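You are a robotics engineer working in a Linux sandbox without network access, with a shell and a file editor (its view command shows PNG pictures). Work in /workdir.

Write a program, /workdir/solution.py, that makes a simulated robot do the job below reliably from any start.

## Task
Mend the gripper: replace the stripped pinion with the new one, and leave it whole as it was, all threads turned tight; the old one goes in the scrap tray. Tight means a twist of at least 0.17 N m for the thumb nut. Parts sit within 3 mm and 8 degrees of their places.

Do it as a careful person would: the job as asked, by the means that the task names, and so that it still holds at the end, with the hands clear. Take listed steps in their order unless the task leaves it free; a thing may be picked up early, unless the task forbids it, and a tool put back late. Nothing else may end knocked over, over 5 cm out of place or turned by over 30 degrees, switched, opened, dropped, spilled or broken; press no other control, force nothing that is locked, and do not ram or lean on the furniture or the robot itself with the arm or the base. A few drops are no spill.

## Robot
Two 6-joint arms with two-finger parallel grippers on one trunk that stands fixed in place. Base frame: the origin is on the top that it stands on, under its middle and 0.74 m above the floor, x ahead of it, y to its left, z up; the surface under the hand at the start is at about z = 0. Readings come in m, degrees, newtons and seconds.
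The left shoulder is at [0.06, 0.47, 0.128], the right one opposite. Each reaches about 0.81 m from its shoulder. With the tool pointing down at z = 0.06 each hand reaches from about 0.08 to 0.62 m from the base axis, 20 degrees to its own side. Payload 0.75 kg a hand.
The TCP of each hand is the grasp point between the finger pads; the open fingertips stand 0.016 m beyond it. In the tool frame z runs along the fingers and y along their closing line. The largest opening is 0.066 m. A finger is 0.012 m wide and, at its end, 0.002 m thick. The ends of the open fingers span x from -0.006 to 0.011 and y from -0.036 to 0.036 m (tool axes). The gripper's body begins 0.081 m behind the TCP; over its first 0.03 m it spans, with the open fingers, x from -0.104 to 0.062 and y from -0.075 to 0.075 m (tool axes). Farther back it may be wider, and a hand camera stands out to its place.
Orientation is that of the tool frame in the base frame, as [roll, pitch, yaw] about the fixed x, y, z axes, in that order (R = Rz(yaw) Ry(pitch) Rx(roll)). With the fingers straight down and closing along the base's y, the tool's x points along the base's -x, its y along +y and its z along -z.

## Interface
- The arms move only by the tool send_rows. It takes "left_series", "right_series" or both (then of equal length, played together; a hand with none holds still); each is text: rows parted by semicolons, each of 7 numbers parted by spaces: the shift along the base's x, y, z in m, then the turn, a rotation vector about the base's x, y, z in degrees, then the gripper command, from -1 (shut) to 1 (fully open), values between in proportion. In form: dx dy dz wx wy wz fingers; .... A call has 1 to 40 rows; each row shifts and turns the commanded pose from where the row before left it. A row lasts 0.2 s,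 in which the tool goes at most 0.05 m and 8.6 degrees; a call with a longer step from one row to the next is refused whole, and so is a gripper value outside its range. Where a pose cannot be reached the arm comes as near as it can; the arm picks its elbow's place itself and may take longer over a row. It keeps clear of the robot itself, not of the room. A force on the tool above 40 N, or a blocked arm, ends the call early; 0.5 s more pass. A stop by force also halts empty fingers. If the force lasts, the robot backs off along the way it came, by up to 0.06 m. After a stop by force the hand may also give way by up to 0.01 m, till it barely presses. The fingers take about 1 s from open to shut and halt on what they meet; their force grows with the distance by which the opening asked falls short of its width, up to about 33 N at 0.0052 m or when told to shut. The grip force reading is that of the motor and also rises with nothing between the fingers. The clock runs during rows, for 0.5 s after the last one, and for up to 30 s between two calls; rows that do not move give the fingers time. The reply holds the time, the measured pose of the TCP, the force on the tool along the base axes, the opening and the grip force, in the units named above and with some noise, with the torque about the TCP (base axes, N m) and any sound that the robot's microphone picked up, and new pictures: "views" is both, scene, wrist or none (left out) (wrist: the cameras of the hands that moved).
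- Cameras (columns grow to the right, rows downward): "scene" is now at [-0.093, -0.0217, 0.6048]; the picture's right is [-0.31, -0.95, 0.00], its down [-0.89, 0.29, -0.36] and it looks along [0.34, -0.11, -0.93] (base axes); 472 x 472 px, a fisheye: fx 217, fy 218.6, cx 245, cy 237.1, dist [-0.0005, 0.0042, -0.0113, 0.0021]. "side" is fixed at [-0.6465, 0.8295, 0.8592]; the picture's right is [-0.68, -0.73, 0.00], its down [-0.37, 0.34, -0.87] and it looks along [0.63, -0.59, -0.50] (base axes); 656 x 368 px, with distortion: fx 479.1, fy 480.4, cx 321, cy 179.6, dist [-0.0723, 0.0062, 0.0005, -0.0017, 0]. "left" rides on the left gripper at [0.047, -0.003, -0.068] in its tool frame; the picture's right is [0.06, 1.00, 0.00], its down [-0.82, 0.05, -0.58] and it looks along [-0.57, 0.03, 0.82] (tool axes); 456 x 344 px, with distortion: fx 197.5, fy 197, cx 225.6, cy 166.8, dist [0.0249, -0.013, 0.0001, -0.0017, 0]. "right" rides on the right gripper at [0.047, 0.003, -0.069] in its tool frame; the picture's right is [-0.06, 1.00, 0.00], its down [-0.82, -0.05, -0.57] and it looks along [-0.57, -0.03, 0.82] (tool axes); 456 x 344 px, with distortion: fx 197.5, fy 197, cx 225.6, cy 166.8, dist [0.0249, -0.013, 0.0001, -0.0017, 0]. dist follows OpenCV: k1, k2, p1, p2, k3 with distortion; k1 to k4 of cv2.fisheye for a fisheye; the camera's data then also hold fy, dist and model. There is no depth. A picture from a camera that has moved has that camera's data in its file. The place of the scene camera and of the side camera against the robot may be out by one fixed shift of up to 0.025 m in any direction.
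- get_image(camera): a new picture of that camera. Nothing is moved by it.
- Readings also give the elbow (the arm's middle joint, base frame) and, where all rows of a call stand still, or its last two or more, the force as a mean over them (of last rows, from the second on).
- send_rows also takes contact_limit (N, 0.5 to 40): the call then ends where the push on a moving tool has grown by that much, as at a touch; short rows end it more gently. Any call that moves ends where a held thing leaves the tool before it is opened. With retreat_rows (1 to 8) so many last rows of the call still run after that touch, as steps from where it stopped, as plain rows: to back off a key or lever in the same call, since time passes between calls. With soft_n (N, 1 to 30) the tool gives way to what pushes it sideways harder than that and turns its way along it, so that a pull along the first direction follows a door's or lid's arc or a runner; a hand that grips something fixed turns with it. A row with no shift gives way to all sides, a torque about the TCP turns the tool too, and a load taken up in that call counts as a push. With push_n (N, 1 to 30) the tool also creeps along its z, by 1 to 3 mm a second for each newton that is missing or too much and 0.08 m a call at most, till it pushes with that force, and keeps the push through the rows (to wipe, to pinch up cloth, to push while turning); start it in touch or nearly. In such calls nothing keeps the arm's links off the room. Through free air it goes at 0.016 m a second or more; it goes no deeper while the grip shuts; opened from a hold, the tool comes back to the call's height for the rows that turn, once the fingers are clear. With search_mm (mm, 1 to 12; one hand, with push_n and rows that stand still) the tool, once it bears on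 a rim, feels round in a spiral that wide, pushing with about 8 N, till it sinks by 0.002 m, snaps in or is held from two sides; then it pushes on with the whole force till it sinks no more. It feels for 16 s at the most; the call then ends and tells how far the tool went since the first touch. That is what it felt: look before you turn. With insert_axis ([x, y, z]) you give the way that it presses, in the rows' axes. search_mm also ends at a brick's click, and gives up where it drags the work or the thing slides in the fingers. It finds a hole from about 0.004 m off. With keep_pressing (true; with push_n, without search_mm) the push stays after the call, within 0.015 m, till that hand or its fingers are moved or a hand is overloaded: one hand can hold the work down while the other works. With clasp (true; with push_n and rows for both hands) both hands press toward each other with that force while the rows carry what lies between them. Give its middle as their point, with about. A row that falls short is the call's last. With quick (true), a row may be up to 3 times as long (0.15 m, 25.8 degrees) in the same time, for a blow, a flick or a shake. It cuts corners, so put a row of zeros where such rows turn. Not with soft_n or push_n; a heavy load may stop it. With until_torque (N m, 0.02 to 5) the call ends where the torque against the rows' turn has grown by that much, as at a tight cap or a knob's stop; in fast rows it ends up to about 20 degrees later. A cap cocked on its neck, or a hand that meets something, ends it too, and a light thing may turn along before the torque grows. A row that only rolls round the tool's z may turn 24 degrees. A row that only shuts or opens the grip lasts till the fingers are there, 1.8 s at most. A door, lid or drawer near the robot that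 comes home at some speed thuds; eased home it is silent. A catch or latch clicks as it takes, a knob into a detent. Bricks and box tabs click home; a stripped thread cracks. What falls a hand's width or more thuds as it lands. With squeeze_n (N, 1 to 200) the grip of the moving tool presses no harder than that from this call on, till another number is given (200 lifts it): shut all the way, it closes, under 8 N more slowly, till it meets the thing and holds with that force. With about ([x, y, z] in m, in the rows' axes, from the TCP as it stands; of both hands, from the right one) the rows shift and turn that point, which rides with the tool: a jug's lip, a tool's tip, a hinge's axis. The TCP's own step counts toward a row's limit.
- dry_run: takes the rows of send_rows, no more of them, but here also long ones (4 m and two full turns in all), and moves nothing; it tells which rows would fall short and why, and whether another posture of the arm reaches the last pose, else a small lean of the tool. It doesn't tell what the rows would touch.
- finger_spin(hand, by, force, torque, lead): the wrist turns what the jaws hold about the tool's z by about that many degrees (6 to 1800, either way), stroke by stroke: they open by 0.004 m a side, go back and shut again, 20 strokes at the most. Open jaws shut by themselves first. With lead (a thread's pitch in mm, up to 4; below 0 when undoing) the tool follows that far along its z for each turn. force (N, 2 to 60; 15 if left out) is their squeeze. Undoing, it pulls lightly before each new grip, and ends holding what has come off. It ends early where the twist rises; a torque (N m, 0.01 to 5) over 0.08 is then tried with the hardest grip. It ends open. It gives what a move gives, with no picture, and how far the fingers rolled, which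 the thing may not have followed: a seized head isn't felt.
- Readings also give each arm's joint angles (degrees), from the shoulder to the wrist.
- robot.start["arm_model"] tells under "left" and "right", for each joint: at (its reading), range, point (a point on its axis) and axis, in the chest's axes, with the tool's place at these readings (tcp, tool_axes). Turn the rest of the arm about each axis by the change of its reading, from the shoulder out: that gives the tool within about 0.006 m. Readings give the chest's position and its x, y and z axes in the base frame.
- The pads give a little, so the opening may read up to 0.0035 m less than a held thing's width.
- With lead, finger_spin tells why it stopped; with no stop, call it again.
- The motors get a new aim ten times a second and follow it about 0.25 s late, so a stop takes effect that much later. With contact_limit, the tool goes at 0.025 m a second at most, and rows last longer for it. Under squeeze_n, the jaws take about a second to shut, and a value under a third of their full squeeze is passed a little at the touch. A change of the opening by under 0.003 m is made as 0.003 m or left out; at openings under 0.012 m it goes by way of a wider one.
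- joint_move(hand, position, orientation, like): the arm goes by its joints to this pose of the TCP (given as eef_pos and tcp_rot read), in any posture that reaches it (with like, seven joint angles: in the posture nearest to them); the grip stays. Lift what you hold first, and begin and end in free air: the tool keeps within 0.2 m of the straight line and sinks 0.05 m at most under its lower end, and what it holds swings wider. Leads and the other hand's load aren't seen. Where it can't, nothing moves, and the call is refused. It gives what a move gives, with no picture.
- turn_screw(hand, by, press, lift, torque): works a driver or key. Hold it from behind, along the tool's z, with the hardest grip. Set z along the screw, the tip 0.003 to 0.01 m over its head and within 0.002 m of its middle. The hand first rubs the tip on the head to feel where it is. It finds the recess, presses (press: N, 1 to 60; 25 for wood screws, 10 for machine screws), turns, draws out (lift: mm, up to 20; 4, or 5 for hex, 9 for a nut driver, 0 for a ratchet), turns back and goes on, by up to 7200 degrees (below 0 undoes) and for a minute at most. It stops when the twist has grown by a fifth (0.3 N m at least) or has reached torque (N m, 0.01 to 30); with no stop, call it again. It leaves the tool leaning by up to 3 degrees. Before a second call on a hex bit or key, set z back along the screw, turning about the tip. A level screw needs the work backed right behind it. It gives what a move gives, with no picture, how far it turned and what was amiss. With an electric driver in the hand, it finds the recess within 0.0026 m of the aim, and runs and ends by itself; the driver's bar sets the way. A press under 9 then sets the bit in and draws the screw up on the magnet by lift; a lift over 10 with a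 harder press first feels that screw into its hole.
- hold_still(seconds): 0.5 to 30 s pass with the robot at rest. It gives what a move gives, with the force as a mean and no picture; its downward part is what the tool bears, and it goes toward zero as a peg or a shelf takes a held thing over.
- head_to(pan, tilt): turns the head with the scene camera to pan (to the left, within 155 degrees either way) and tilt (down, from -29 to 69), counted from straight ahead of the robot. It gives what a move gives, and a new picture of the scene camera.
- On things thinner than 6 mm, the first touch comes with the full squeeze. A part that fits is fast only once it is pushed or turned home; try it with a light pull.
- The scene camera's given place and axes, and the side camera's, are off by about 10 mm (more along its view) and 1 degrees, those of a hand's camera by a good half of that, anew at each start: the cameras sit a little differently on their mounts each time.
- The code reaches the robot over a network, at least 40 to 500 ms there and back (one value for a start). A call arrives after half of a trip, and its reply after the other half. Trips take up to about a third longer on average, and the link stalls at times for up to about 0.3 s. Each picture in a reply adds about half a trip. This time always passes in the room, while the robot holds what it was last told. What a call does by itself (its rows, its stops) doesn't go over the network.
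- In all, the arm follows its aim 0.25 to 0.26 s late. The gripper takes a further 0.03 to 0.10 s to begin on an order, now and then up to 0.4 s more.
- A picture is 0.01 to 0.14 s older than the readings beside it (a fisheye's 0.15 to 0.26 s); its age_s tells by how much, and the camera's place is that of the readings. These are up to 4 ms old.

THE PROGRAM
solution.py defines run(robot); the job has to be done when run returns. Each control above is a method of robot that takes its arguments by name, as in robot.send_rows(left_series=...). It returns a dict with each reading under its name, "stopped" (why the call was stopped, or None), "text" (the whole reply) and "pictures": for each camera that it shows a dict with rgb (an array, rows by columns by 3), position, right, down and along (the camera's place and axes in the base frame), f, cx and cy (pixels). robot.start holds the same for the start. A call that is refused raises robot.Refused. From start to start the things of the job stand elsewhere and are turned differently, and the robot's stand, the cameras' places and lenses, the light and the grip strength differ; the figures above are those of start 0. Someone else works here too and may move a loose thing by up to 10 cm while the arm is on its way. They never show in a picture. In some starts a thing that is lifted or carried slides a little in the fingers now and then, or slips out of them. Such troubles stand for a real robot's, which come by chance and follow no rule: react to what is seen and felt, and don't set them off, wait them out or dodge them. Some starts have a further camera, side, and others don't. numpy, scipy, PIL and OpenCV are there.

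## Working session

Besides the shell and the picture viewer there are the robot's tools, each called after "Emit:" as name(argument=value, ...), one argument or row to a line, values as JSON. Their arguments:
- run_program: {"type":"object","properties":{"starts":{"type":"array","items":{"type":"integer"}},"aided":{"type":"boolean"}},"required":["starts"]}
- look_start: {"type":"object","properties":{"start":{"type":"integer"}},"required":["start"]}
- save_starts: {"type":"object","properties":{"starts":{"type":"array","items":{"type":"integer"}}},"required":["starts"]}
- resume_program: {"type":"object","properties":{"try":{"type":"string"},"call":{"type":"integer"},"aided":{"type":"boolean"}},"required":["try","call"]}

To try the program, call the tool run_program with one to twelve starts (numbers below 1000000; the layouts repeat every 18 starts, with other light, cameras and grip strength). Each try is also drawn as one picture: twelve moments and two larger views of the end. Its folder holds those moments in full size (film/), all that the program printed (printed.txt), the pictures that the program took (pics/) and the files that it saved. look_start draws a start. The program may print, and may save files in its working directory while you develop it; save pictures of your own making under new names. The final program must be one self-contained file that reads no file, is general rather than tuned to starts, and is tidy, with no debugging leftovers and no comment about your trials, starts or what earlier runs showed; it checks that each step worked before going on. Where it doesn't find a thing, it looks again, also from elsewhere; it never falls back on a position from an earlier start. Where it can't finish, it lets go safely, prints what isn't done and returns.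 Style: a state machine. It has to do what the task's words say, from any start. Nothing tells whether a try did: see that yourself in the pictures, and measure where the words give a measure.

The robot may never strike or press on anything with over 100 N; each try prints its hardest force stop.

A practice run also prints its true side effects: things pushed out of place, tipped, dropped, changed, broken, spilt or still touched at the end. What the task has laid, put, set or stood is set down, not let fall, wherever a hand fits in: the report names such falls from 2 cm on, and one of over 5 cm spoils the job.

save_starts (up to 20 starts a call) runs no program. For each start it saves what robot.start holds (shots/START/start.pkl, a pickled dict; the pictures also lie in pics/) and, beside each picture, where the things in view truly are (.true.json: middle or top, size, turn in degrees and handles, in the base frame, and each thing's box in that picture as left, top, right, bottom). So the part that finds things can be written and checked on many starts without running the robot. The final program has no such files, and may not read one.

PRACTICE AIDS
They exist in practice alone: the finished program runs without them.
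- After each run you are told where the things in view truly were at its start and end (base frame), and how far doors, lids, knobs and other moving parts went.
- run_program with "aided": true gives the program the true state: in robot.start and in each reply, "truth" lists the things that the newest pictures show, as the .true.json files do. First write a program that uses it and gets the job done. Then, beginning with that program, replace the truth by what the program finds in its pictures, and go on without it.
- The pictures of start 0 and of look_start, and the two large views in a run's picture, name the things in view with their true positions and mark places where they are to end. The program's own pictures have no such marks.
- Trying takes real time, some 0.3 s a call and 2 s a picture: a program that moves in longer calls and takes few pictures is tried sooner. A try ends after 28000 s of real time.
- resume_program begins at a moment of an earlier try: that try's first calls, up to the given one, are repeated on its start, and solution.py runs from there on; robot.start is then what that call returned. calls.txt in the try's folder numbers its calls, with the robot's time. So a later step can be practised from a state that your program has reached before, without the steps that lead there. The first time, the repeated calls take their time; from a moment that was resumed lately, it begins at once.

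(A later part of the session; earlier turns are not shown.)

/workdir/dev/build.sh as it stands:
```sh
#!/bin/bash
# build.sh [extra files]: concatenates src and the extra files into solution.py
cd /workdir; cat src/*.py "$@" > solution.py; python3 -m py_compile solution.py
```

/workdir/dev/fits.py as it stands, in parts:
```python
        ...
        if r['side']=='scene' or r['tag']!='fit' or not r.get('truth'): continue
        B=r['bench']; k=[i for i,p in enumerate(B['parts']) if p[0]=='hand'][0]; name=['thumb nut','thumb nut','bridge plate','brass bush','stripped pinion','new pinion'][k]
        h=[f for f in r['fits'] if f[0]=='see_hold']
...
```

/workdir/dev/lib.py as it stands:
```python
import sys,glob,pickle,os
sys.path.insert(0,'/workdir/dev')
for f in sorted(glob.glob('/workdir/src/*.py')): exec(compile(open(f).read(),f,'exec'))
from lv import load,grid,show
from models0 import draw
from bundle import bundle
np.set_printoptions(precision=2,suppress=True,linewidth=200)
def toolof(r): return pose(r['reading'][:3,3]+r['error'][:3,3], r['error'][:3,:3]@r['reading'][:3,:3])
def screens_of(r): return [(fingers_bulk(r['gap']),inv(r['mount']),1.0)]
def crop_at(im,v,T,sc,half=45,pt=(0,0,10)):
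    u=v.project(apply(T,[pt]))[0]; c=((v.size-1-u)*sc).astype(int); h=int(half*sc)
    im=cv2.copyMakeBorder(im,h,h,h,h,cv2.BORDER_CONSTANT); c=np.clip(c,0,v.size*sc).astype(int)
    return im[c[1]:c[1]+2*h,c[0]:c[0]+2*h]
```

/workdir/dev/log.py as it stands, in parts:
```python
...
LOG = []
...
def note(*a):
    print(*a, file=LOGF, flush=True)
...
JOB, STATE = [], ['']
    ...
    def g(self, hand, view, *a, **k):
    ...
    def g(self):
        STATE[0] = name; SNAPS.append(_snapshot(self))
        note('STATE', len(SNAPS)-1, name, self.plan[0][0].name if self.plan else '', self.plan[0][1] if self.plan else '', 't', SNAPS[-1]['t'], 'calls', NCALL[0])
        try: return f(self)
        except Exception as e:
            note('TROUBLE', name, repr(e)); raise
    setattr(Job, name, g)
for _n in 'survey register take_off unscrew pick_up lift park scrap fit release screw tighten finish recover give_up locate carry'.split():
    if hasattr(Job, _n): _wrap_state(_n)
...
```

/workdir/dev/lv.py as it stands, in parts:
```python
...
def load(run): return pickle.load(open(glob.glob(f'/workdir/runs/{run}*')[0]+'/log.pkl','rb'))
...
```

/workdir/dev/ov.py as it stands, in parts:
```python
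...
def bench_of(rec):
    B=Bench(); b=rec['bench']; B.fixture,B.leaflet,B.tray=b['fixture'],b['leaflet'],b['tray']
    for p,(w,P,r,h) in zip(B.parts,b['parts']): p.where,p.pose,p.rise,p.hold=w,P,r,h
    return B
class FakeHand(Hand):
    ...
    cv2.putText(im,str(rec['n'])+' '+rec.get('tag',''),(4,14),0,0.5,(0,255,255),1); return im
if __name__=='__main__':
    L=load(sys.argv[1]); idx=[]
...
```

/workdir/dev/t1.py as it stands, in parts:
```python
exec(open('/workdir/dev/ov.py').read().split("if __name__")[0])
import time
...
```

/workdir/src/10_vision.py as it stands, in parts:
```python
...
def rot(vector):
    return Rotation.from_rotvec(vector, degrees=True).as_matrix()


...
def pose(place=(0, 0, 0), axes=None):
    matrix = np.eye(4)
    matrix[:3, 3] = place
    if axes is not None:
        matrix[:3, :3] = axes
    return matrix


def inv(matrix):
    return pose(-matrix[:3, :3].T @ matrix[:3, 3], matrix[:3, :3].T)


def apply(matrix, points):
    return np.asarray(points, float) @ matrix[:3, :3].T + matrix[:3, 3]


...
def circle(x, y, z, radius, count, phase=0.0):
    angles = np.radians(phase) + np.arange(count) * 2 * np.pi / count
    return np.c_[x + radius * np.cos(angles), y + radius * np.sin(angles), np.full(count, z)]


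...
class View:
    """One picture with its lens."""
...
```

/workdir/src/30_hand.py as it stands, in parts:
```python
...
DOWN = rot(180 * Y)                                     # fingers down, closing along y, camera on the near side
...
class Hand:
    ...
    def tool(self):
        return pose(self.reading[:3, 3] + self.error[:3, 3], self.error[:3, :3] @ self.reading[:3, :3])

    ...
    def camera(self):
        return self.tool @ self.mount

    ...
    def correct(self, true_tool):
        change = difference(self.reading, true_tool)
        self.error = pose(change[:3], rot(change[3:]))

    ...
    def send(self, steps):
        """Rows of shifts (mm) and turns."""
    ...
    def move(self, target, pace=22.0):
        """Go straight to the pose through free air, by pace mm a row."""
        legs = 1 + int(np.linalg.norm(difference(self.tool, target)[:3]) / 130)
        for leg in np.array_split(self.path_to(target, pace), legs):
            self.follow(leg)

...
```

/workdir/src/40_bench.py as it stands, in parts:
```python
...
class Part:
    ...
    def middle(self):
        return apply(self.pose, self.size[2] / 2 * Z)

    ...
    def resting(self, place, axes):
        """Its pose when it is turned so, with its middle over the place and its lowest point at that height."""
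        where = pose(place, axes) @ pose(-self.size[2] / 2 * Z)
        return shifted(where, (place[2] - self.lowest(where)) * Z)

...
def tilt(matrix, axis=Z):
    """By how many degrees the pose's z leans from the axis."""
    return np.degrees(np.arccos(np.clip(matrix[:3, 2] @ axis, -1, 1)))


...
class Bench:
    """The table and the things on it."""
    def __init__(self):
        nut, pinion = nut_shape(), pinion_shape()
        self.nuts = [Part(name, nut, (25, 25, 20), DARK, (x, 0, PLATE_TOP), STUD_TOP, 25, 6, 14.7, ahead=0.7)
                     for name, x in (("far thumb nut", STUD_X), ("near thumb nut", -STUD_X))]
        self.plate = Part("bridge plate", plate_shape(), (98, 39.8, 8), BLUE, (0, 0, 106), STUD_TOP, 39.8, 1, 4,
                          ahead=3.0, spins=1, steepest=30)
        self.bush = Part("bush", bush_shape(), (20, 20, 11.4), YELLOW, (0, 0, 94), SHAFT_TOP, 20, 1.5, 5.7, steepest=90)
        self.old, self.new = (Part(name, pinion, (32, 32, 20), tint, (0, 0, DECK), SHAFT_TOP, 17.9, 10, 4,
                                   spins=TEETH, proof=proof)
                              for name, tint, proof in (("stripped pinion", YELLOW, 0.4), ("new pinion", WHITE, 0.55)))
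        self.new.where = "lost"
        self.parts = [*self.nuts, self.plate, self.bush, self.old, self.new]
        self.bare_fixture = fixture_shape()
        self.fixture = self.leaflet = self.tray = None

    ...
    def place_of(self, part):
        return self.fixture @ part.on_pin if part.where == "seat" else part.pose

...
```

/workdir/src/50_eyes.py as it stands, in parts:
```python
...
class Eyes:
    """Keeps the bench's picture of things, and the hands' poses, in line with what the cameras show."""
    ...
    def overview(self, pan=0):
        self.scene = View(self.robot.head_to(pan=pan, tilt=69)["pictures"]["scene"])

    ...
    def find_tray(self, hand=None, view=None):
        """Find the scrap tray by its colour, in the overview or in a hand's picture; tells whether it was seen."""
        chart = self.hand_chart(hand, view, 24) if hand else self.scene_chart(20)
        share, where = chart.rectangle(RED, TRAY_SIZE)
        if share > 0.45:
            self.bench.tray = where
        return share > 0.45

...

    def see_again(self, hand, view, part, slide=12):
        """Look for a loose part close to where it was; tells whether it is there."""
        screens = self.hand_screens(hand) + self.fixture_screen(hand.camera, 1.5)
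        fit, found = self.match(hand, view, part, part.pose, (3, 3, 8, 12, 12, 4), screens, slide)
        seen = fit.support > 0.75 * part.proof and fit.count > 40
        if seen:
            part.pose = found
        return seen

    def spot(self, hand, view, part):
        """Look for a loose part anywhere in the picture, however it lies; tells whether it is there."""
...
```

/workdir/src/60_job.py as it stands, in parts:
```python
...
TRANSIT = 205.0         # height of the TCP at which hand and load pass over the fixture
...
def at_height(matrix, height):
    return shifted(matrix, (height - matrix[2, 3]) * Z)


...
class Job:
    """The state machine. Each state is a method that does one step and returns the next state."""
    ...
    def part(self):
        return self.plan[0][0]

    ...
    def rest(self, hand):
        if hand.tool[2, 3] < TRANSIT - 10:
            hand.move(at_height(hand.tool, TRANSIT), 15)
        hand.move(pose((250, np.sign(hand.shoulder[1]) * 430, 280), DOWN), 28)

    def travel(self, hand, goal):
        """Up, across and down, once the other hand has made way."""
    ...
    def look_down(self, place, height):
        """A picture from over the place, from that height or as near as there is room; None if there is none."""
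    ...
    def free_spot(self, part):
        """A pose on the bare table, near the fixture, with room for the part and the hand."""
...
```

```bash
cd /workdir; sed -i 's/share > 0.45/share > 0.35/' src/50_eyes.py; cat > dev/t2.py <<'E'
"""t2.py mode RUN...: spot on logged pictures"""
exec(open('/workdir/dev/ov.py').read().split("if __name__")[0])
import time
TN={'far thumb nut':'thumb nut','near thumb nut':'thumb nut','bridge plate':'bridge plate','bush':'brass bush','stripped pinion':'stripped pinion','new pinion':'new pinion'}
def try_spot(r,k,tagx=''):
    B=bench_of(r); E=Eyes(None,B); h=FakeHand(r); v=View(r['picture']); part=B.parts[k]
    if 'tool' in r: h.correct(r['tool'])
    part.where='lost'; got=[]; m=Eyes.match
    def mm(hand,view,part,guess,sigma,screens,slide=0,reaches=(5,3,2,1.5,1.5)):
        o=m(hand,view,part,guess,sigma,screens,slide,reaches)
        if len(reaches)>2: got.append(o)
        return o
    E.match=mm; t=time.time(); ok=E.spot(h,v,part); t=time.time()-t
    got=[g for g in got if g[0].count>50]; got.sort(key=lambda g:-g[0].support)
    if not got: print(tagx,r['n'],part.name,'none %.1fs'%t); return
    f,P=got[0]; c=apply(P,part.size[2]/2*Z)
    alt=[g for g in got if np.degrees(np.arccos(np.clip(g[1][:3,2]@P[:3,2],-1,1)))>25 or np.linalg.norm(g[1][:3,3]-P[:3,3])>25][:1]
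    tr=[t for t in r.get('truth') or [] if t['name']==TN[part.name] and 'centre' in t]
    tr=min(tr,key=lambda t:np.linalg.norm(1000*np.array(t['centre'])-c),default=None)
    print(tagx,r['n'],part.name[:9],ok,'%.2f/%d'%(f.support,f.count),c.round(),'tilt %.0f'%tilt(P),'d %.0f'%np.linalg.norm(c-h.camera[:3,3]),'| alt',['%.2f/%d t%.0f'%(g[0].support,g[0].count,tilt(g[1])) for g in alt],'| true',tr and ((1000*np.array(tr['centre'])-c).round(),tr['tilt']),'%.1fs'%t,flush=True)
if __name__=='__main__':
  for run in sys.argv[2:]:
    L=load(run); prev=None
    for r in L:
        if r['side']=='scene' or not r['bench'] or r['bench']['fixture'] is None: continue
        if sys.argv[1]=='pos' and r['tag']=='pick_up' and prev!='pick_up':
            names=[f[1] for f in r['fits'] if f[0] in('see_again','spot')]
            if names: try_spot(r,[p.name for p in Bench().parts].index(names[0]),run[-3:])
        if sys.argv[1]=='neg' and r['tag']=='take_off' and prev!='take_off':
            for k,p in enumerate(r['bench']['parts']):
                if p[0]=='loose' and k in (0,2,3): try_spot(r,k,run[-3:])
        prev=r['tag']
E
export OPENBLAS_NUM_THREADS=1; (python3 dev/t2.py pos 017_start100 017_start110 017_start107 > /tmp/a.txt & python3 dev/t2.py neg 017_start101 017_start107 017_start105 > /tmp/b.txt; wait); cat /tmp/a.txt /tmp/b.txt
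```

```text
100 75 new pinio True 0.75/191 [126. 236.  10.] tilt 174 d 236 | alt ['0.58/255 t125'] | true (array([13.,  4., -0.]), 0) 5.0s
100 98 bush none 0.1s
100 109 bridge pl True 0.96/338 [  25. -231.    3.] tilt 5 d 251 | alt ['0.59/209 t21'] | true (array([0., 4., 1.]), 0) 1.1s
100 115 bridge pl True 0.97/371 [  29. -232.    3.] tilt 5 d 249 | alt ['0.61/238 t27'] | true (array([0., 4., 1.]), 0) 0.9s
100 126 far thumb True 1.00/144 [ 324. -280.   16.] tilt 6 d 242 | alt ['0.70/130 t45'] | true (array([ 2., -1., -6.]), 0) 0.7s
100 152 near thum True 1.00/147 [ 310. -385.   15.] tilt 5 d 243 | alt ['0.66/123 t45'] | true (array([ 3., -3., -5.]), 0) 1.8s
110 69 new pinio True 0.70/327 [284.  43.  15.] tilt 31 d 242 | alt ['0.64/186 t90'] | true (array([ 7., 13.,  2.]), 34) 4.4s
110 80 new pinio True 0.82/216 [ 318. -369.   10.] tilt 171 d 242 | alt ['0.79/319 t3'] | true (array([1., 0., 0.]), 0) 3.7s
110 95 bush True 0.97/115 [ 262. -316.   -0.] tilt 9 d 253 | alt [] | true (array([-5.,  1.,  6.]), 0) 0.5s
110 106 bridge pl True 0.97/341 [ 351. -266.    4.] tilt 6 d 249 | alt ['0.61/238 t31'] | true (array([-1., -0.,  0.]), 0) 1.1s
110 117 far thumb True 1.00/143 [ 255. -177.   11.] tilt 6 d 242 | alt ['0.70/95 t83'] | true (array([ 1., -9., -1.]), 0) 2.6s
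110 149 near thum True 1.00/143 [ 217. -239.   10.] tilt 5 d 241 | alt ['0.74/172 t122'] | true (array([ 1., -8., -0.]), 0) 2.8s
107 63 near thum True 0.74/140 [209. -11.  94.] tilt 56 d 189 | alt ['0.70/119 t120'] | true (array([-31.,   1.,  -6.]), 159) 5.1s
101 28 far thumb True 0.73/69 [120.  96.  89.] tilt 110 d 160 | alt ['0.72/87 t52'] | true (array([-16., -66.,  35.]), 0) 6.0s
101 50 far thumb False 0.59/79 [160.  -2.  89.] tilt 62 d 159 | alt ['0.57/92 t118'] | true (array([  42., -120.,  -79.]), 0) 5.1s
101 57 far thumb False 0.69/137 [301. -87.  14.] tilt 48 d 306 | alt ['0.69/138 t129'] | true (array([-99., -35.,  -4.]), 0) 6.1s
101 57 bridge pl False 0.23/54 [120.   6. 100.] tilt 29 d 128 | alt [] | true (array([ 147., -291.,  -96.]), 0) 0.9s
101 64 far thumb False 0.64/148 [300. -82.  13.] tilt 51 d 307 | alt ['0.54/121 t133'] | true (array([-98., -40.,  -3.]), 0) 5.5s
101 64 bridge pl False 0.40/121 [ 91.  80. 100.] tilt 19 d 146 | alt ['0.32/71 t35'] | true (array([ 176., -365.,  -96.]), 0) 1.0s
101 64 bush False 0.63/58 [106. 116.  88.] tilt 56 d 176 | alt [] | true (array([   2., -244.,  -82.]), 0) 1.3s
107 44 far thumb True 0.81/149 [ 137. -127.    6.] tilt 1 d 285 | alt ['0.74/108 t38'] | true (array([-0.,  6.,  4.]), 0) 5.8s
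105 24 far thumb True 0.84/132 [ 184. -247.    8.] tilt 1 d 319 | alt ['0.72/84 t47'] | true (array([5., 1., 2.]), 0) 6.7s
105 44 far thumb True 1.00/56 [ 184. -248.   10.] tilt 34 d 303 | alt ['0.79/68 t54'] | true (array([5., 2., 0.]), 0) 6.1s
105 51 far thumb False 0.55/75 [ 98. -87.  84.] tilt 87 d 160 | alt ['0.54/108 t95'] | true (array([  91., -159.,  -74.]), 0) 6.2s
105 51 bridge pl True 0.74/155 [  99. -264.   17.] tilt 3 d 313 | alt ['0.61/131 t39'] | true (array([ 183., -156.,  -13.]), 0) 1.5s
105 58 far thumb False 0.61/123 [115. -57. 122.] tilt 95 d 118 | alt ['0.61/134 t116'] | true (array([  74., -189., -112.]), 0) 5.9s
105 58 bridge pl True 0.86/162 [ 105. -246.   29.] tilt 30 d 293 | alt ['0.77/119 t4'] | true (array([ 177., -174.,  -25.]), 0) 1.1s
105 58 bush True 0.83/118 [  88. -230.   15.] tilt 71 d 292 | alt ['0.79/114 t105'] | true (array([251., -99.,  -9.]), 0) 1.6s
```

```bash
cd /workdir; cat > dev/exp5.py <<'E'

# ---- data on dropped parts (practice only)
TN = {'far thumb nut': 'thumb nut', 'near thumb nut': 'thumb nut', 'bridge plate': 'bridge plate', 'bush': 'brass bush', 'stripped pinion': 'stripped pinion', 'new pinion': 'new pinion'}
def _drop(self):
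    hand, part, B = self.hand, self.part, self.bench
    rng = np.random.default_rng(int(abs(B.fixture[0, 3] * 1000 + hand.reply['t'] * 10)))
    hand.move(at_height(hand.tool, TRANSIT), 12)
    where = self.free_spot(part); goal = where @ inv(part.hold)
    over_fixture = rng.random() < 0.35 and hand.side == 'right' and part is not B.plate
    if over_fixture: goal = pose(B.fixture[:3, 3] + (rng.uniform(-40, 40), rng.uniform(-50, 50), 0), DOWN)
    goal = at_height(goal, rng.uniform(175, 205) if over_fixture else rng.uniform(90, 205)) @ pose(axes=rot(rng.normal(0, 5) * Y))
    self.travel(hand, goal); hand.move(goal)
    hand.grip = 0.8; way = rng.normal(0, 3, 3) * (1, 1, 0)
    try: hand.send([np.r_[way, 0, 0, 0]] * 4)
    except Trouble: pass
    part.where, part.pose = 'lost', hand.tool @ part.hold
    note('DROP', part.name, 'from', hand.tool[:3, 3], over_fixture)
    STATE[0] = 'drop ' + part.name
    self.look_down(part.middle[:2], TRANSIT - 25)
    truth = list(LOG[-1].get('truth') or [])
    self.rest(self.hand); self.eyes.overview()
    truth += self.robot.head_to(pan=0, tilt=69)['truth']
    known = [B.place_of(p)[:2, 3] for p in B.nuts if p is not part and p.where != 'lost' and part in B.nuts]
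    ts = [t for t in truth if t['name'] == TN[part.name] and 'centre' in t]
    ts = [t for t in ts if all(np.linalg.norm(1000 * np.array(t['centre'][:2]) - k) > 22 for k in known)]
    note('LANDED', part.name, [(t['centre'], t['tilt']) for t in ts[:1]])
    if ts:
        c = 1000 * np.array(ts[0]['centre'])
        if c[2] > -20:
            part.pose = pose(c - part.size[2] / 2 * Z)
            self.look_down(c[:2] + rng.normal(0, 12, 2), TRANSIT - 25)
            self.look_down(c[:2] + rng.normal(0, 3, 2), c[2] + 55)
            part.where = 'loose'
    return self.step_done
Job.park = Job.scrap = _drop
_init = Job.__init__
def _init2(self, robot):
    _init(self, robot); B = self.bench
    self.plan = [(p, 'loose') for p in (B.new, *B.nuts, B.plate, B.bush, B.old)]
Job.__init__ = _init2
_spot = Eyes.spot
def _ways(part, place, direction):
    for angle in (0, 30):
        for lean in circle(0, 0, 0, angle, 1 + round(14 * np.sin(np.radians(angle)))):
            yield part.resting(place, rot(lean) @ rot(direction * Z))
Eyes.ways_to_lie = staticmethod(_ways)
E
dev/build.sh dev/log.py dev/exp5.py
```

```text
(no output)
```

Emit:
run_program(
  starts=[112,113,114,115,116,117,118,119,120,121,122,123],
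  aided=true,
)

```text
start 112: the program ran to its end; ended at 1151 s after 634 calls; force stops 1, the hardest at 40 N; side effects: worn pinion was dropped, not set down; picture: runs/019_start112/film.png
truly, at the start (base frame, m): new pinion middle [0.238, 0.217, 0.01], turned 164.0 degrees; bridge plate middle [0.14, 0.03, 0.11], turned -90.0 degrees; thumb nut middle [0.104, 0.03, 0.124], turned -90.0 degrees; thumb nut middle [0.176, 0.03, 0.124], turned -90.0 degrees; scrap tray top [0.152, -0.21, 0.004], turned -116.0 degrees; leaflet middle [0.392, 0.046, 0.133], turned -87.0 degrees; peg stand middle [0.16, 0.27, 0.012], turned -90.0 degrees; scrap tray middle [0.152, -0.21, 0.016], turned -116.0 degrees
truly, at the end (base frame, m): new pinion middle [0.27, 0.337, 0.01], turned 93.0 degrees; brass bush middle [0.122, 0.043, 0.092], turned -119.0 degrees; bridge plate middle [0.315, -0.25, 0.004], turned -173.0 degrees; thumb nut middle [0.233, -0.314, 0.011], turned 53.0 degrees; thumb nut middle [0.255, -0.113, 0.01], turned 102.0 degrees; stripped pinion middle [0.305, -0.378, 0.01], turned 125.0 degrees; scrap tray top [0.152, -0.21, 0.004], turned -116.0 degrees; peg stand middle [0.16, 0.27, 0.012], turned -90.0 degrees; scrap tray middle [0.152, -0.21, 0.016], turned -116.0 degrees; light switch rocker middle [0.586, -0.486, 0.453], turned to 7.0 degrees (shut -7.0, open 7.0); second light switch rocker middle [0.586, -0.513, 0.453], turned to 7.0 degrees (shut -7.0, open 7.0); leaflet middle [0.392, 0.046, 0.133], turned -87.0 degrees
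truly, parts that move: light switch rocker turns from -7 (shut) to 7 (open) degrees: 7 at the start, 7 to 7 on the way, 7 at the end; second light switch rocker turns from -7 (shut) to 7 (open) degrees: 7 at the start, 7 to 7 on the way, 7 at the end
unscrew: the right arm was stopped: stopped in row 4 (right hand): the force on the tool passed its limit at 40 N (the readings are from after the stop); the commanded pose is now the measured one
left 0 looks 91 calls 634 real 880 cpu 33

start 113: the program ran to its end; ended at 1181 s after 658 calls; force stops 0; side effects: worn pinion was dropped, not set down; picture: runs/019_start113/film.png
truly, at the start (base frame, m): new pinion middle [0.232, 0.005, 0.01], turned -78.0 degrees; bridge plate middle [0.14, 0.03, 0.11], turned -90.0 degrees; thumb nut middle [0.104, 0.03, 0.124], turned -90.0 degrees; thumb nut middle [0.176, 0.03, 0.124], turned -90.0 degrees; scrap tray top [0.151, -0.142, 0.004], turned -80.0 degrees; leaflet middle [0.382, -0.055, 0.133], turned -87.0 degrees; scrap tray middle [0.151, -0.142, 0.016], turned -80.0 degrees; peg stand middle [0.16, 0.27, 0.012], turned -90.0 degrees
truly, at the end (base frame, m): new pinion middle [0.191, -0.256, 0.01], turned -129.0 degrees; brass bush middle [0.118, -0.281, 0.006], turned 57.0 degrees; bridge plate middle [0.286, -0.376, 0.004], turned -90.0 degrees; thumb nut middle [0.198, -0.226, 0.011], turned 82.0 degrees; thumb nut middle [0.091, 0.062, 0.018], turned 21.0 degrees; stripped pinion middle [0.263, -0.209, 0.013], turned 102.0 degrees; scrap tray top [0.151, -0.142, 0.004], turned -80.0 degrees; peg stand middle [0.16, 0.27, 0.012], turned -90.0 degrees; light switch rocker middle [0.586, -0.486, 0.453], turned to 7.0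 degrees (shut -7.0, open 7.0); second light switch rocker middle [0.586, -0.513, 0.453], turned to 7.0 degrees (shut -7.0, open 7.0); scrap tray middle [0.151, -0.142, 0.016], turned -80.0 degrees; leaflet middle [0.384, -0.055, 0.133], turned -87.0 degrees
truly, parts that move: light switch rocker turns from -7 (shut) to 7 (open) degrees: 7 at the start, 7 to 7 on the way, 7 at the end; second light switch rocker turns from -7 (shut) to 7 (open) degrees: 7 at the start, 7 to 7 on the way, 7 at the end
left 0 looks 93 calls 658 real 976 cpu 78

start 114: the program ran to its end; ended at 864 s after 458 calls; force stops 0; side effects: none; picture: runs/019_start114/film.png
truly, at the start (base frame, m): new pinion middle [0.279, 0.019, 0.01], turned -83.0 degrees; bridge plate middle [0.19, 0.03, 0.11], turned -90.0 degrees; thumb nut middle [0.154, 0.03, 0.124], turned -90.0 degrees; thumb nut middle [0.226, 0.03, 0.124], turned -90.0 degrees; stripped pinion middle [0.19, 0.03, 0.084], turned -90.0 degrees; scrap tray top [0.298, -0.202, 0.004], turned -104.0 degrees; scrap tray middle [0.298, -0.202, 0.016], turned -104.0 degrees; leaflet middle [0.513, -0.022, 0.133], turned -90.0 degrees; peg stand middle [0.21, 0.27, 0.012], turned -90.0 degrees
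truly, at the end (base frame, m): new pinion middle [0.163, -0.06, 0.014], turned -31.0 degrees; bridge plate middle [0.19, 0.03, 0.11], turned -90.0 degrees; thumb nut middle [0.154, 0.03, 0.124], turned -90.0 degrees; thumb nut middle [0.226, 0.03, 0.124], turned -90.0 degrees; scrap tray top [0.298, -0.202, 0.004], turned -104.0 degrees; peg stand middle [0.21, 0.27, 0.012], turned -90.0 degrees; scrap tray middle [0.298, -0.202, 0.016], turned -104.0 degrees; light switch rocker middle [0.636, -0.486, 0.453], turned to 7.0 degrees (shut -7.0, open 7.0); second light switch rocker middle [0.636, -0.513, 0.453], turned to 7.0 degrees (shut -7.0, open 7.0)
truly, parts that move: light switch rocker turns from -7 (shut) to 7 (open) degrees: 7 at the start, 7 to 7 on the way, 7 at the end; second light switch rocker turns from -7 (shut) to 7 (open) degrees: 7 at the start, 7 to 7 on the way, 7 at the end
take_off: no hand can get at the far thumb nut
locate: the fixture isn't seen
pick_up: the far thumb nut isn't found
locate: the fixture isn't seen
locate: the fixture isn't seen
locate: the fixture isn't seen
locate: the fixture isn't seen
locate: the fixture isn't seen
locate: the fixture isn't seen
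Not done: the far thumb nut is still to be taken off.
Not done: the near thumb nut is still to be taken off.
Not done: the bridge plate is still to be taken off.
Not done: the bush is still to be taken off.
Not done: the stripped pinion is still to be taken off.
left 5 looks 55 calls 458 real 684 cpu 99

start 115: the program ran to its end; ended at 1082 s after 624 calls; force stops 1, the hardest at 40 N; side effects: worn pinion was dropped, not set down; picture: runs/019_start115/film.png
truly, at the start (base frame, m): new pinion middle [0.091, 0.22, 0.01], turned -127.0 degrees; bridge plate middle [0.14, 0.03, 0.11], turned -90.0 degrees; thumb nut middle [0.104, 0.03, 0.124], turned -90.0 degrees; thumb nut middle [0.176, 0.03, 0.124], turned -90.0 degrees; stripped pinion middle [0.14, 0.03, 0.084], turned -90.0 degrees; scrap tray top [0.119, -0.185, 0.004], turned -117.0 degrees; leaflet middle [0.419, -0.015, 0.133], turned -77.0 degrees; peg stand middle [0.16, 0.27, 0.012], turned -90.0 degrees; scrap tray middle [0.119, -0.185, 0.016], turned -117.0 degrees
truly, at the end (base frame, m): new pinion middle [0.01, 0.158, 0.01], turned 94.0 degrees; brass bush middle [0.058, 0.018, 0.006], turned 31.0 degrees; bridge plate middle [0.269, -0.32, 0.004], turned -89.0 degrees; thumb nut middle [0.236, -0.21, 0.012], turned -93.0 degrees; thumb nut middle [0.26, -0.115, 0.01], turned -163.0 degrees; stripped pinion middle [0.055, 0.078, 0.01], turned -152.0 degrees; scrap tray top [0.119, -0.185, 0.004], turned -117.0 degrees; peg stand middle [0.16, 0.27, 0.012], turned -90.0 degrees; light switch rocker middle [0.586, -0.486, 0.453], turned to 7.0 degrees (shut -7.0, open 7.0); second light switch rocker middle [0.586, -0.513, 0.453], turned to 7.0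 degrees (shut -7.0, open 7.0); scrap tray middle [0.119, -0.185, 0.016], turned -117.0 degrees
truly, parts that move: light switch rocker turns from -7 (shut) to 7 (open) degrees: 7 at the start, 7 to 7 on the way, 7 at the end; second light switch rocker turns from -7 (shut) to 7 (open) degrees: 7 at the start, 7 to 7 on the way, 7 at the end
unscrew: the right arm was stopped: stopped in row 4 (right hand): the force on the tool passed its limit at 40 N (the readings are from after the stop); the commanded pose is now the measured one
left 0 looks 92 calls 624 real 902 cpu 41

start 116: the program ran to its end; ended at 1241 s after 660 calls; force stops 0; side effects: worn pinion was dropped, not set down; picture: runs/019_start116/film.png
truly, at the start (base frame, m): new pinion middle [0.209, 0.324, 0.01], turned 11.0 degrees; bridge plate middle [0.14, 0.03, 0.11], turned -90.0 degrees; thumb nut middle [0.104, 0.03, 0.124], turned -90.0 degrees; thumb nut middle [0.176, 0.03, 0.124], turned -90.0 degrees; scrap tray top [0.161, -0.261, 0.004], turned -56.0 degrees; leaflet middle [0.448, 0.095, 0.133], turned -89.0 degrees; peg stand middle [0.209, 0.268, 0.012], turned -75.0 degrees; scrap tray middle [0.161, -0.261, 0.016], turned -56.0 degrees
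truly, at the end (base frame, m): new pinion middle [0.094, 0.201, 0.01], turned 6.0 degrees; bridge plate middle [0.275, -0.165, 0.004], turned -119.0 degrees; thumb nut middle [0.288, -0.297, 0.01], turned 55.0 degrees; thumb nut middle [0.213, 0.112, 0.012], turned 134.0 degrees; stripped pinion middle [0.148, -0.171, 0.013], turned 11.0 degrees; scrap tray top [0.161, -0.261, 0.004], turned -56.0 degrees; peg stand middle [0.209, 0.268, 0.012], turned -75.0 degrees; scrap tray middle [0.161, -0.261, 0.016], turned -56.0 degrees; light switch rocker middle [0.586, -0.486, 0.453], turned to 7.0 degrees (shut -7.0, open 7.0); second light switch rocker middle [0.586, -0.513, 0.453], turned to 7.0 degrees (shut -7.0, open 7.0); leaflet middle [0.448, 0.095, 0.133], turned -89.0 degrees
truly, parts that move: light switch rocker turns from -7 (shut) to 7 (open) degrees: 7 at the start, 7 to 7 on the way, 7 at the end; second light switch rocker turns from -7 (shut) to 7 (open) degrees: 7 at the start, 7 to 7 on the way, 7 at the end
left 0 looks 88 calls 660 real 945 cpu 45

start 117: the program ran to its end; ended at 1207 s after 626 calls; force stops 0; side effects: worn pinion was dropped, not set down; picture: runs/019_start117/film.png
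truly, at the start (base frame, m): new pinion middle [0.231, 0.185, 0.016], turned -162.0 degrees; bridge plate middle [0.14, 0.03, 0.11], turned -90.0 degrees; thumb nut middle [0.104, 0.03, 0.124], turned -90.0 degrees; thumb nut middle [0.176, 0.03, 0.124], turned -90.0 degrees; scrap tray top [0.22, -0.175, 0.004], turned -94.0 degrees; leaflet middle [0.404, 0.121, 0.133], turned -92.0 degrees; peg stand middle [0.229, 0.238, 0.012], turned -114.0 degrees; scrap tray middle [0.22, -0.175, 0.016], turned -94.0 degrees
truly, at the end (base frame, m): new pinion middle [0.147, 0.175, 0.01], turned -77.0 degrees; brass bush middle [0.1, 0.063, 0.08], turned -136.0 degrees; bridge plate middle [0.262, -0.356, 0.004], turned -90.0 degrees; thumb nut middle [0.106, -0.128, 0.01], turned 76.0 degrees; thumb nut middle [0.144, 0.06, 0.088], turned 47.0 degrees; stripped pinion middle [0.074, -0.224, 0.013], turned -63.0 degrees; scrap tray top [0.22, -0.175, 0.004], turned -94.0 degrees; peg stand middle [0.229, 0.238, 0.012], turned -114.0 degrees; scrap tray middle [0.22, -0.175, 0.016], turned -94.0 degrees; light switch rocker middle [0.586, -0.486, 0.453], turned to 7.0 degrees (shut -7.0, open 7.0); second light switch rocker middle [0.586, -0.513, 0.453], turned to 7.0 degrees (shut -7.0, open 7.0); leaflet middle [0.404, 0.121, 0.133], turned -92.0 degrees
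truly, parts that move: light switch rocker turns from -7 (shut) to 7 (open) degrees: 7 at the start, 7 to 7 on the way, 7 at the end; second light switch rocker turns from -7 (shut) to 7 (open) degrees: 7 at the start, 7 to 7 on the way, 7 at the end
left 0 looks 87 calls 626 real 948 cpu 36

start 118: the program ran to its end; ended at 1176 s after 591 calls; force stops 0; side effects: worn pinion was dropped, not set down; picture: runs/019_start118/film.png
truly, at the start (base frame, m): new pinion middle [0.139, 0.24, 0.01], turned -126.0 degrees; bridge plate middle [0.14, -0.07, 0.11], turned -90.0 degrees; thumb nut middle [0.104, -0.07, 0.124], turned -90.0 degrees; thumb nut middle [0.176, -0.07, 0.124], turned -90.0 degrees; stripped pinion middle [0.14, -0.07, 0.084], turned -90.0 degrees; scrap tray top [0.185, -0.271, 0.004], turned -78.0 degrees; scrap tray middle [0.185, -0.271, 0.016], turned -78.0 degrees; leaflet middle [0.345, 0.036, 0.133], turned -91.0 degrees
truly, at the end (base frame, m): new pinion middle [0.107, 0.052, 0.01], turned 36.0 degrees; brass bush middle [0.141, -0.103, 0.084], turned -171.0 degrees; bridge plate middle [0.318, -0.431, 0.004], turned -90.0 degrees; thumb nut middle [0.043, -0.175, 0.012], turned -115.0 degrees; thumb nut middle [0.292, -0.294, 0.012], turned 129.0 degrees; stripped pinion middle [0.148, -0.036, 0.084], turned -56.0 degrees; scrap tray top [0.184, -0.271, 0.004], turned -79.0 degrees; scrap tray middle [0.184, -0.271, 0.016], turned -79.0 degrees; peg stand middle [0.16, 0.17, 0.012], turned -90.0 degrees; light switch rocker middle [0.586, -0.586, 0.453], turned to 7.0 degrees (shut -7.0, open 7.0); second light switch rocker middle [0.586, -0.613, 0.453], turned to 7.0 degrees (shut -7.0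, open 7.0)
truly, parts that move: light switch rocker turns from -7 (shut) to 7 (open) degrees: 7 at the start, 7 to 7 on the way, 7 at the end; second light switch rocker turns from -7 (shut) to 7 (open) degrees: 7 at the start, 7 to 7 on the way, 7 at the end
left 0 looks 88 calls 591 real 936 cpu 41

start 119: the program ran to its end; ended at 1454 s after 762 calls; force stops 0; side effects: worn pinion was dropped, not set down; picture: runs/019_start119/film.png
truly, at the start (base frame, m): new pinion middle [0.106, 0.169, 0.01], turned -171.0 degrees; bridge plate middle [0.14, 0.03, 0.11], turned -90.0 degrees; thumb nut middle [0.104, 0.03, 0.124], turned -90.0 degrees; thumb nut middle [0.176, 0.03, 0.124], turned -90.0 degrees; stripped pinion middle [0.14, 0.03, 0.084], turned -90.0 degrees; scrap tray top [0.075, -0.263, 0.004], turned -59.0 degrees; leaflet middle [0.394, 0.006, 0.133], turned -80.0 degrees; peg stand middle [0.16, 0.27, 0.012], turned -90.0 degrees; scrap tray middle [0.075, -0.263, 0.016], turned -59.0 degrees
truly, at the end (base frame, m): new pinion middle [0.23, 0.138, 0.013], turned -134.0 degrees; brass bush middle [0.218, 0.048, 0.01], turned -90.0 degrees; bridge plate middle [0.23, -0.177, 0.004], turned -90.0 degrees; thumb nut middle [0.145, -0.097, 0.011], turned -97.0 degrees; thumb nut middle [0.014, -0.081, 0.011], turned 1.0 degrees; stripped pinion middle [0.256, 0.115, 0.01], turned -12.0 degrees; scrap tray top [0.075, -0.263, 0.004], turned -59.0 degrees; peg stand middle [0.16, 0.27, 0.012], turned -90.0 degrees; scrap tray middle [0.075, -0.263, 0.016], turned -59.0 degrees; light switch rocker middle [0.586, -0.486, 0.453], turned to 7.0 degrees (shut -7.0, open 7.0); second light switch rocker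 middle [0.586, -0.513, 0.453], turned to 7.0 degrees (shut -7.0, open 7.0)
truly, parts that move: light switch rocker turns from -7 (shut) to 7 (open) degrees: 7 at the start, 7 to 7 on the way, 7 at the end; second light switch rocker turns from -7 (shut) to 7 (open) degrees: 7 at the start, 7 to 7 on the way, 7 at the end
left 0 looks 102 calls 762 real 1095 cpu 134

start 120: the program ran to its end; ended at 854 s after 425 calls; force stops 0; side effects: none; picture: runs/019_start120/film.png
truly, at the start (base frame, m): new pinion middle [0.07, 0.24, 0.01], turned 91.0 degrees; bridge plate middle [0.14, 0.03, 0.11], turned -90.0 degrees; thumb nut middle [0.104, 0.03, 0.124], turned -90.0 degrees; thumb nut middle [0.176, 0.03, 0.124], turned -90.0 degrees; scrap tray top [0.076, -0.236, 0.004], turned -113.0 degrees; leaflet middle [0.377, -0.021, 0.133], turned -79.0 degrees; peg stand middle [0.16, 0.27, 0.012], turned -90.0 degrees; scrap tray middle [0.076, -0.236, 0.016], turned -113.0 degrees
truly, at the end (base frame, m): new pinion middle [0.07, 0.24, 0.01], turned 91.0 degrees; bridge plate middle [0.14, 0.03, 0.11], turned -90.0 degrees; thumb nut middle [0.104, 0.03, 0.124], turned -90.0 degrees; thumb nut middle [0.176, 0.03, 0.124], turned -90.0 degrees; scrap tray top [0.076, -0.236, 0.004], turned -113.0 degrees; peg stand middle [0.16, 0.27, 0.012], turned -90.0 degrees; scrap tray middle [0.076, -0.236, 0.016], turned -113.0 degrees; light switch rocker middle [0.586, -0.486, 0.453], turned to 7.0 degrees (shut -7.0, open 7.0); second light switch rocker middle [0.586, -0.513, 0.453], turned to 7.0 degrees (shut -7.0, open 7.0)
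truly, parts that move: light switch rocker turns from -7 (shut) to 7 (open) degrees: 7 at the start, 7 to 7 on the way, 7 at the end; second light switch rocker turns from -7 (shut) to 7 (open) degrees: 7 at the start, 7 to 7 on the way, 7 at the end
register: the new pinion isn't found
survey: the fixture isn't seen
survey: the fixture isn't seen
survey: the fixture isn't seen
survey: the fixture isn't seen
survey: the fixture isn't seen
survey: the fixture isn't seen
survey: the fixture isn't seen
survey: the fixture isn't seen
Not done: the new pinion is still to be taken off.
Not done: the far thumb nut is still to be taken off.
Not done: the near thumb nut is still to be taken off.
Not done: the bridge plate is still to be taken off.
Not done: the bush is still to be taken off.
Not done: the stripped pinion is still to be taken off.
left 6 looks 76 calls 425 real 732 cpu 172

start 121: the program ran to its end; ended at 1077 s after 606 calls; force stops 0; side effects: worn pinion was dropped, not set down; picture: runs/019_start121/film.png
truly, at the start (base frame, m): new pinion middle [0.274, 0.192, 0.01], turned -156.0 degrees; bridge plate middle [0.19, -0.02, 0.11], turned -90.0 degrees; thumb nut middle [0.154, -0.02, 0.124], turned -90.0 degrees; thumb nut middle [0.226, -0.02, 0.124], turned -90.0 degrees; scrap tray top [0.104, -0.241, 0.004], turned -93.0 degrees; leaflet middle [0.497, -0.055, 0.133], turned -81.0 degrees; peg stand middle [0.21, 0.22, 0.012], turned -90.0 degrees; scrap tray middle [0.104, -0.241, 0.016], turned -93.0 degrees
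truly, at the end (base frame, m): new pinion middle [0.124, 0.13, 0.01], turned -158.0 degrees; bridge plate middle [0.312, -0.222, 0.004], turned -90.0 degrees; thumb nut middle [0.165, -0.32, 0.01], turned 27.0 degrees; thumb nut middle [0.199, -0.164, 0.01], turned -23.0 degrees; stripped pinion middle [0.261, -0.317, 0.01], turned -35.0 degrees; scrap tray top [0.103, -0.241, 0.004], turned -93.0 degrees; peg stand middle [0.21, 0.22, 0.012], turned -90.0 degrees; scrap tray middle [0.103, -0.241, 0.016], turned -93.0 degrees; light switch rocker middle [0.636, -0.536, 0.453], turned to 7.0 degrees (shut -7.0, open 7.0); second light switch rocker middle [0.636, -0.563, 0.453], turned to 7.0 degrees (shut -7.0, open 7.0)
truly, parts that move: light switch rocker turns from -7 (shut) to 7 (open) degrees: 7 at the start, 7 to 7 on the way, 7 at the end; second light switch rocker turns from -7 (shut) to 7 (open) degrees: 7 at the start, 7 to 7 on the way, 7 at the end
left 0 looks 87 calls 606 real 829 cpu 32

start 122: the program ran to its end; ended at 1036 s after 557 calls; force stops 0; side effects: none; picture: runs/019_start122/film.png
truly, at the start (base frame, m): new pinion middle [0.172, 0.264, 0.01], turned 22.0 degrees; bridge plate middle [0.14, -0.07, 0.11], turned -90.0 degrees; thumb nut middle [0.104, -0.07, 0.124], turned -90.0 degrees; thumb nut middle [0.176, -0.07, 0.124], turned -90.0 degrees; scrap tray top [0.048, -0.27, 0.004], turned -86.0 degrees; leaflet middle [0.339, 0.021, 0.133], turned -98.0 degrees; scrap tray middle [0.048, -0.27, 0.016], turned -86.0 degrees; light switch rocker middle [0.586, -0.586, 0.453], turned to 7.0 degrees (shut -7.0, open 7.0)
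truly, at the end (base frame, m): new pinion middle [0.262, 0.29, 0.01], turned 47.0 degrees; bridge plate middle [0.221, -0.291, 0.004], turned -90.0 degrees; thumb nut middle [0.249, -0.293, 0.019], turned -2.0 degrees; thumb nut middle [0.056, -0.138, 0.011], turned 99.0 degrees; stripped pinion middle [0.308, -0.41, 0.01], turned 57.0 degrees; scrap tray top [0.048, -0.27, 0.004], turned -86.0 degrees; scrap tray middle [0.048, -0.27, 0.016], turned -86.0 degrees; peg stand middle [0.16, 0.17, 0.012], turned -90.0 degrees; light switch rocker middle [0.586, -0.586, 0.453], turned to 7.0 degrees (shut -7.0, open 7.0); second light switch rocker middle [0.586, -0.613, 0.453], turned to 7.0 degrees (shut -7.0, open 7.0)
truly, parts that move: light switch rocker turns from -7 (shut) to 7 (open) degrees: 7 at the start, 7 to 7 on the way, 7 at the end; second light switch rocker turns from -7 (shut) to 7 (open) degrees: 7 at the start, 7 to 7 on the way, 7 at the end
left 0 looks 85 calls 557 real 832 cpu 36

start 123: the program ran to its end; ended at 1065 s after 595 calls; force stops 0; side effects: none; picture: runs/019_start123/film.png
truly, at the start (base frame, m): new pinion middle [0.229, 0.228, 0.01], turned -108.0 degrees; bridge plate middle [0.14, -0.07, 0.11], turned -90.0 degrees; thumb nut middle [0.104, -0.07, 0.124], turned -90.0 degrees; thumb nut middle [0.176, -0.07, 0.124], turned -90.0 degrees; scrap tray top [0.04, -0.23, 0.004], turned -114.0 degrees; leaflet middle [0.417, -0.05, 0.133], turned -81.0 degrees; scrap tray middle [0.04, -0.23, 0.016], turned -114.0 degrees; light switch rocker middle [0.586, -0.586, 0.453], turned to 7.0 degrees (shut -7.0, open 7.0)
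truly, at the end (base frame, m): new pinion middle [0.237, 0.098, 0.01], turned -150.0 degrees; brass bush middle [0.057, 0.06, 0.006], turned 165.0 degrees; bridge plate middle [0.299, -0.369, 0.004], turned -87.0 degrees; thumb nut middle [0.19, -0.294, 0.012], turned -80.0 degrees; thumb nut middle [0.129, -0.379, 0.012], turned 150.0 degrees; stripped pinion middle [0.301, -0.269, 0.01], turned -125.0 degrees; scrap tray top [0.04, -0.23, 0.004], turned -114.0 degrees; peg stand middle [0.16, 0.17, 0.012], turned -90.0 degrees; light switch rocker middle [0.586, -0.586, 0.453], turned to 7.0 degrees (shut -7.0, open 7.0); scrap tray middle [0.04, -0.23, 0.016], turned -114.0 degrees; second light switch rocker middle [0.586, -0.613, 0.453], turned to 7.0 degrees (shut -7.0, open 7.0)
truly, parts that move: light switch rocker turns from -7 (shut) to 7 (open) degrees: 7 at the start, 7 to 7 on the way, 7 at the end; second light switch rocker turns from -7 (shut) to 7 (open) degrees: 7 at the start, 7 to 7 on the way, 7 at the end
left 0 looks 87 calls 595 real 837 cpu 42
```

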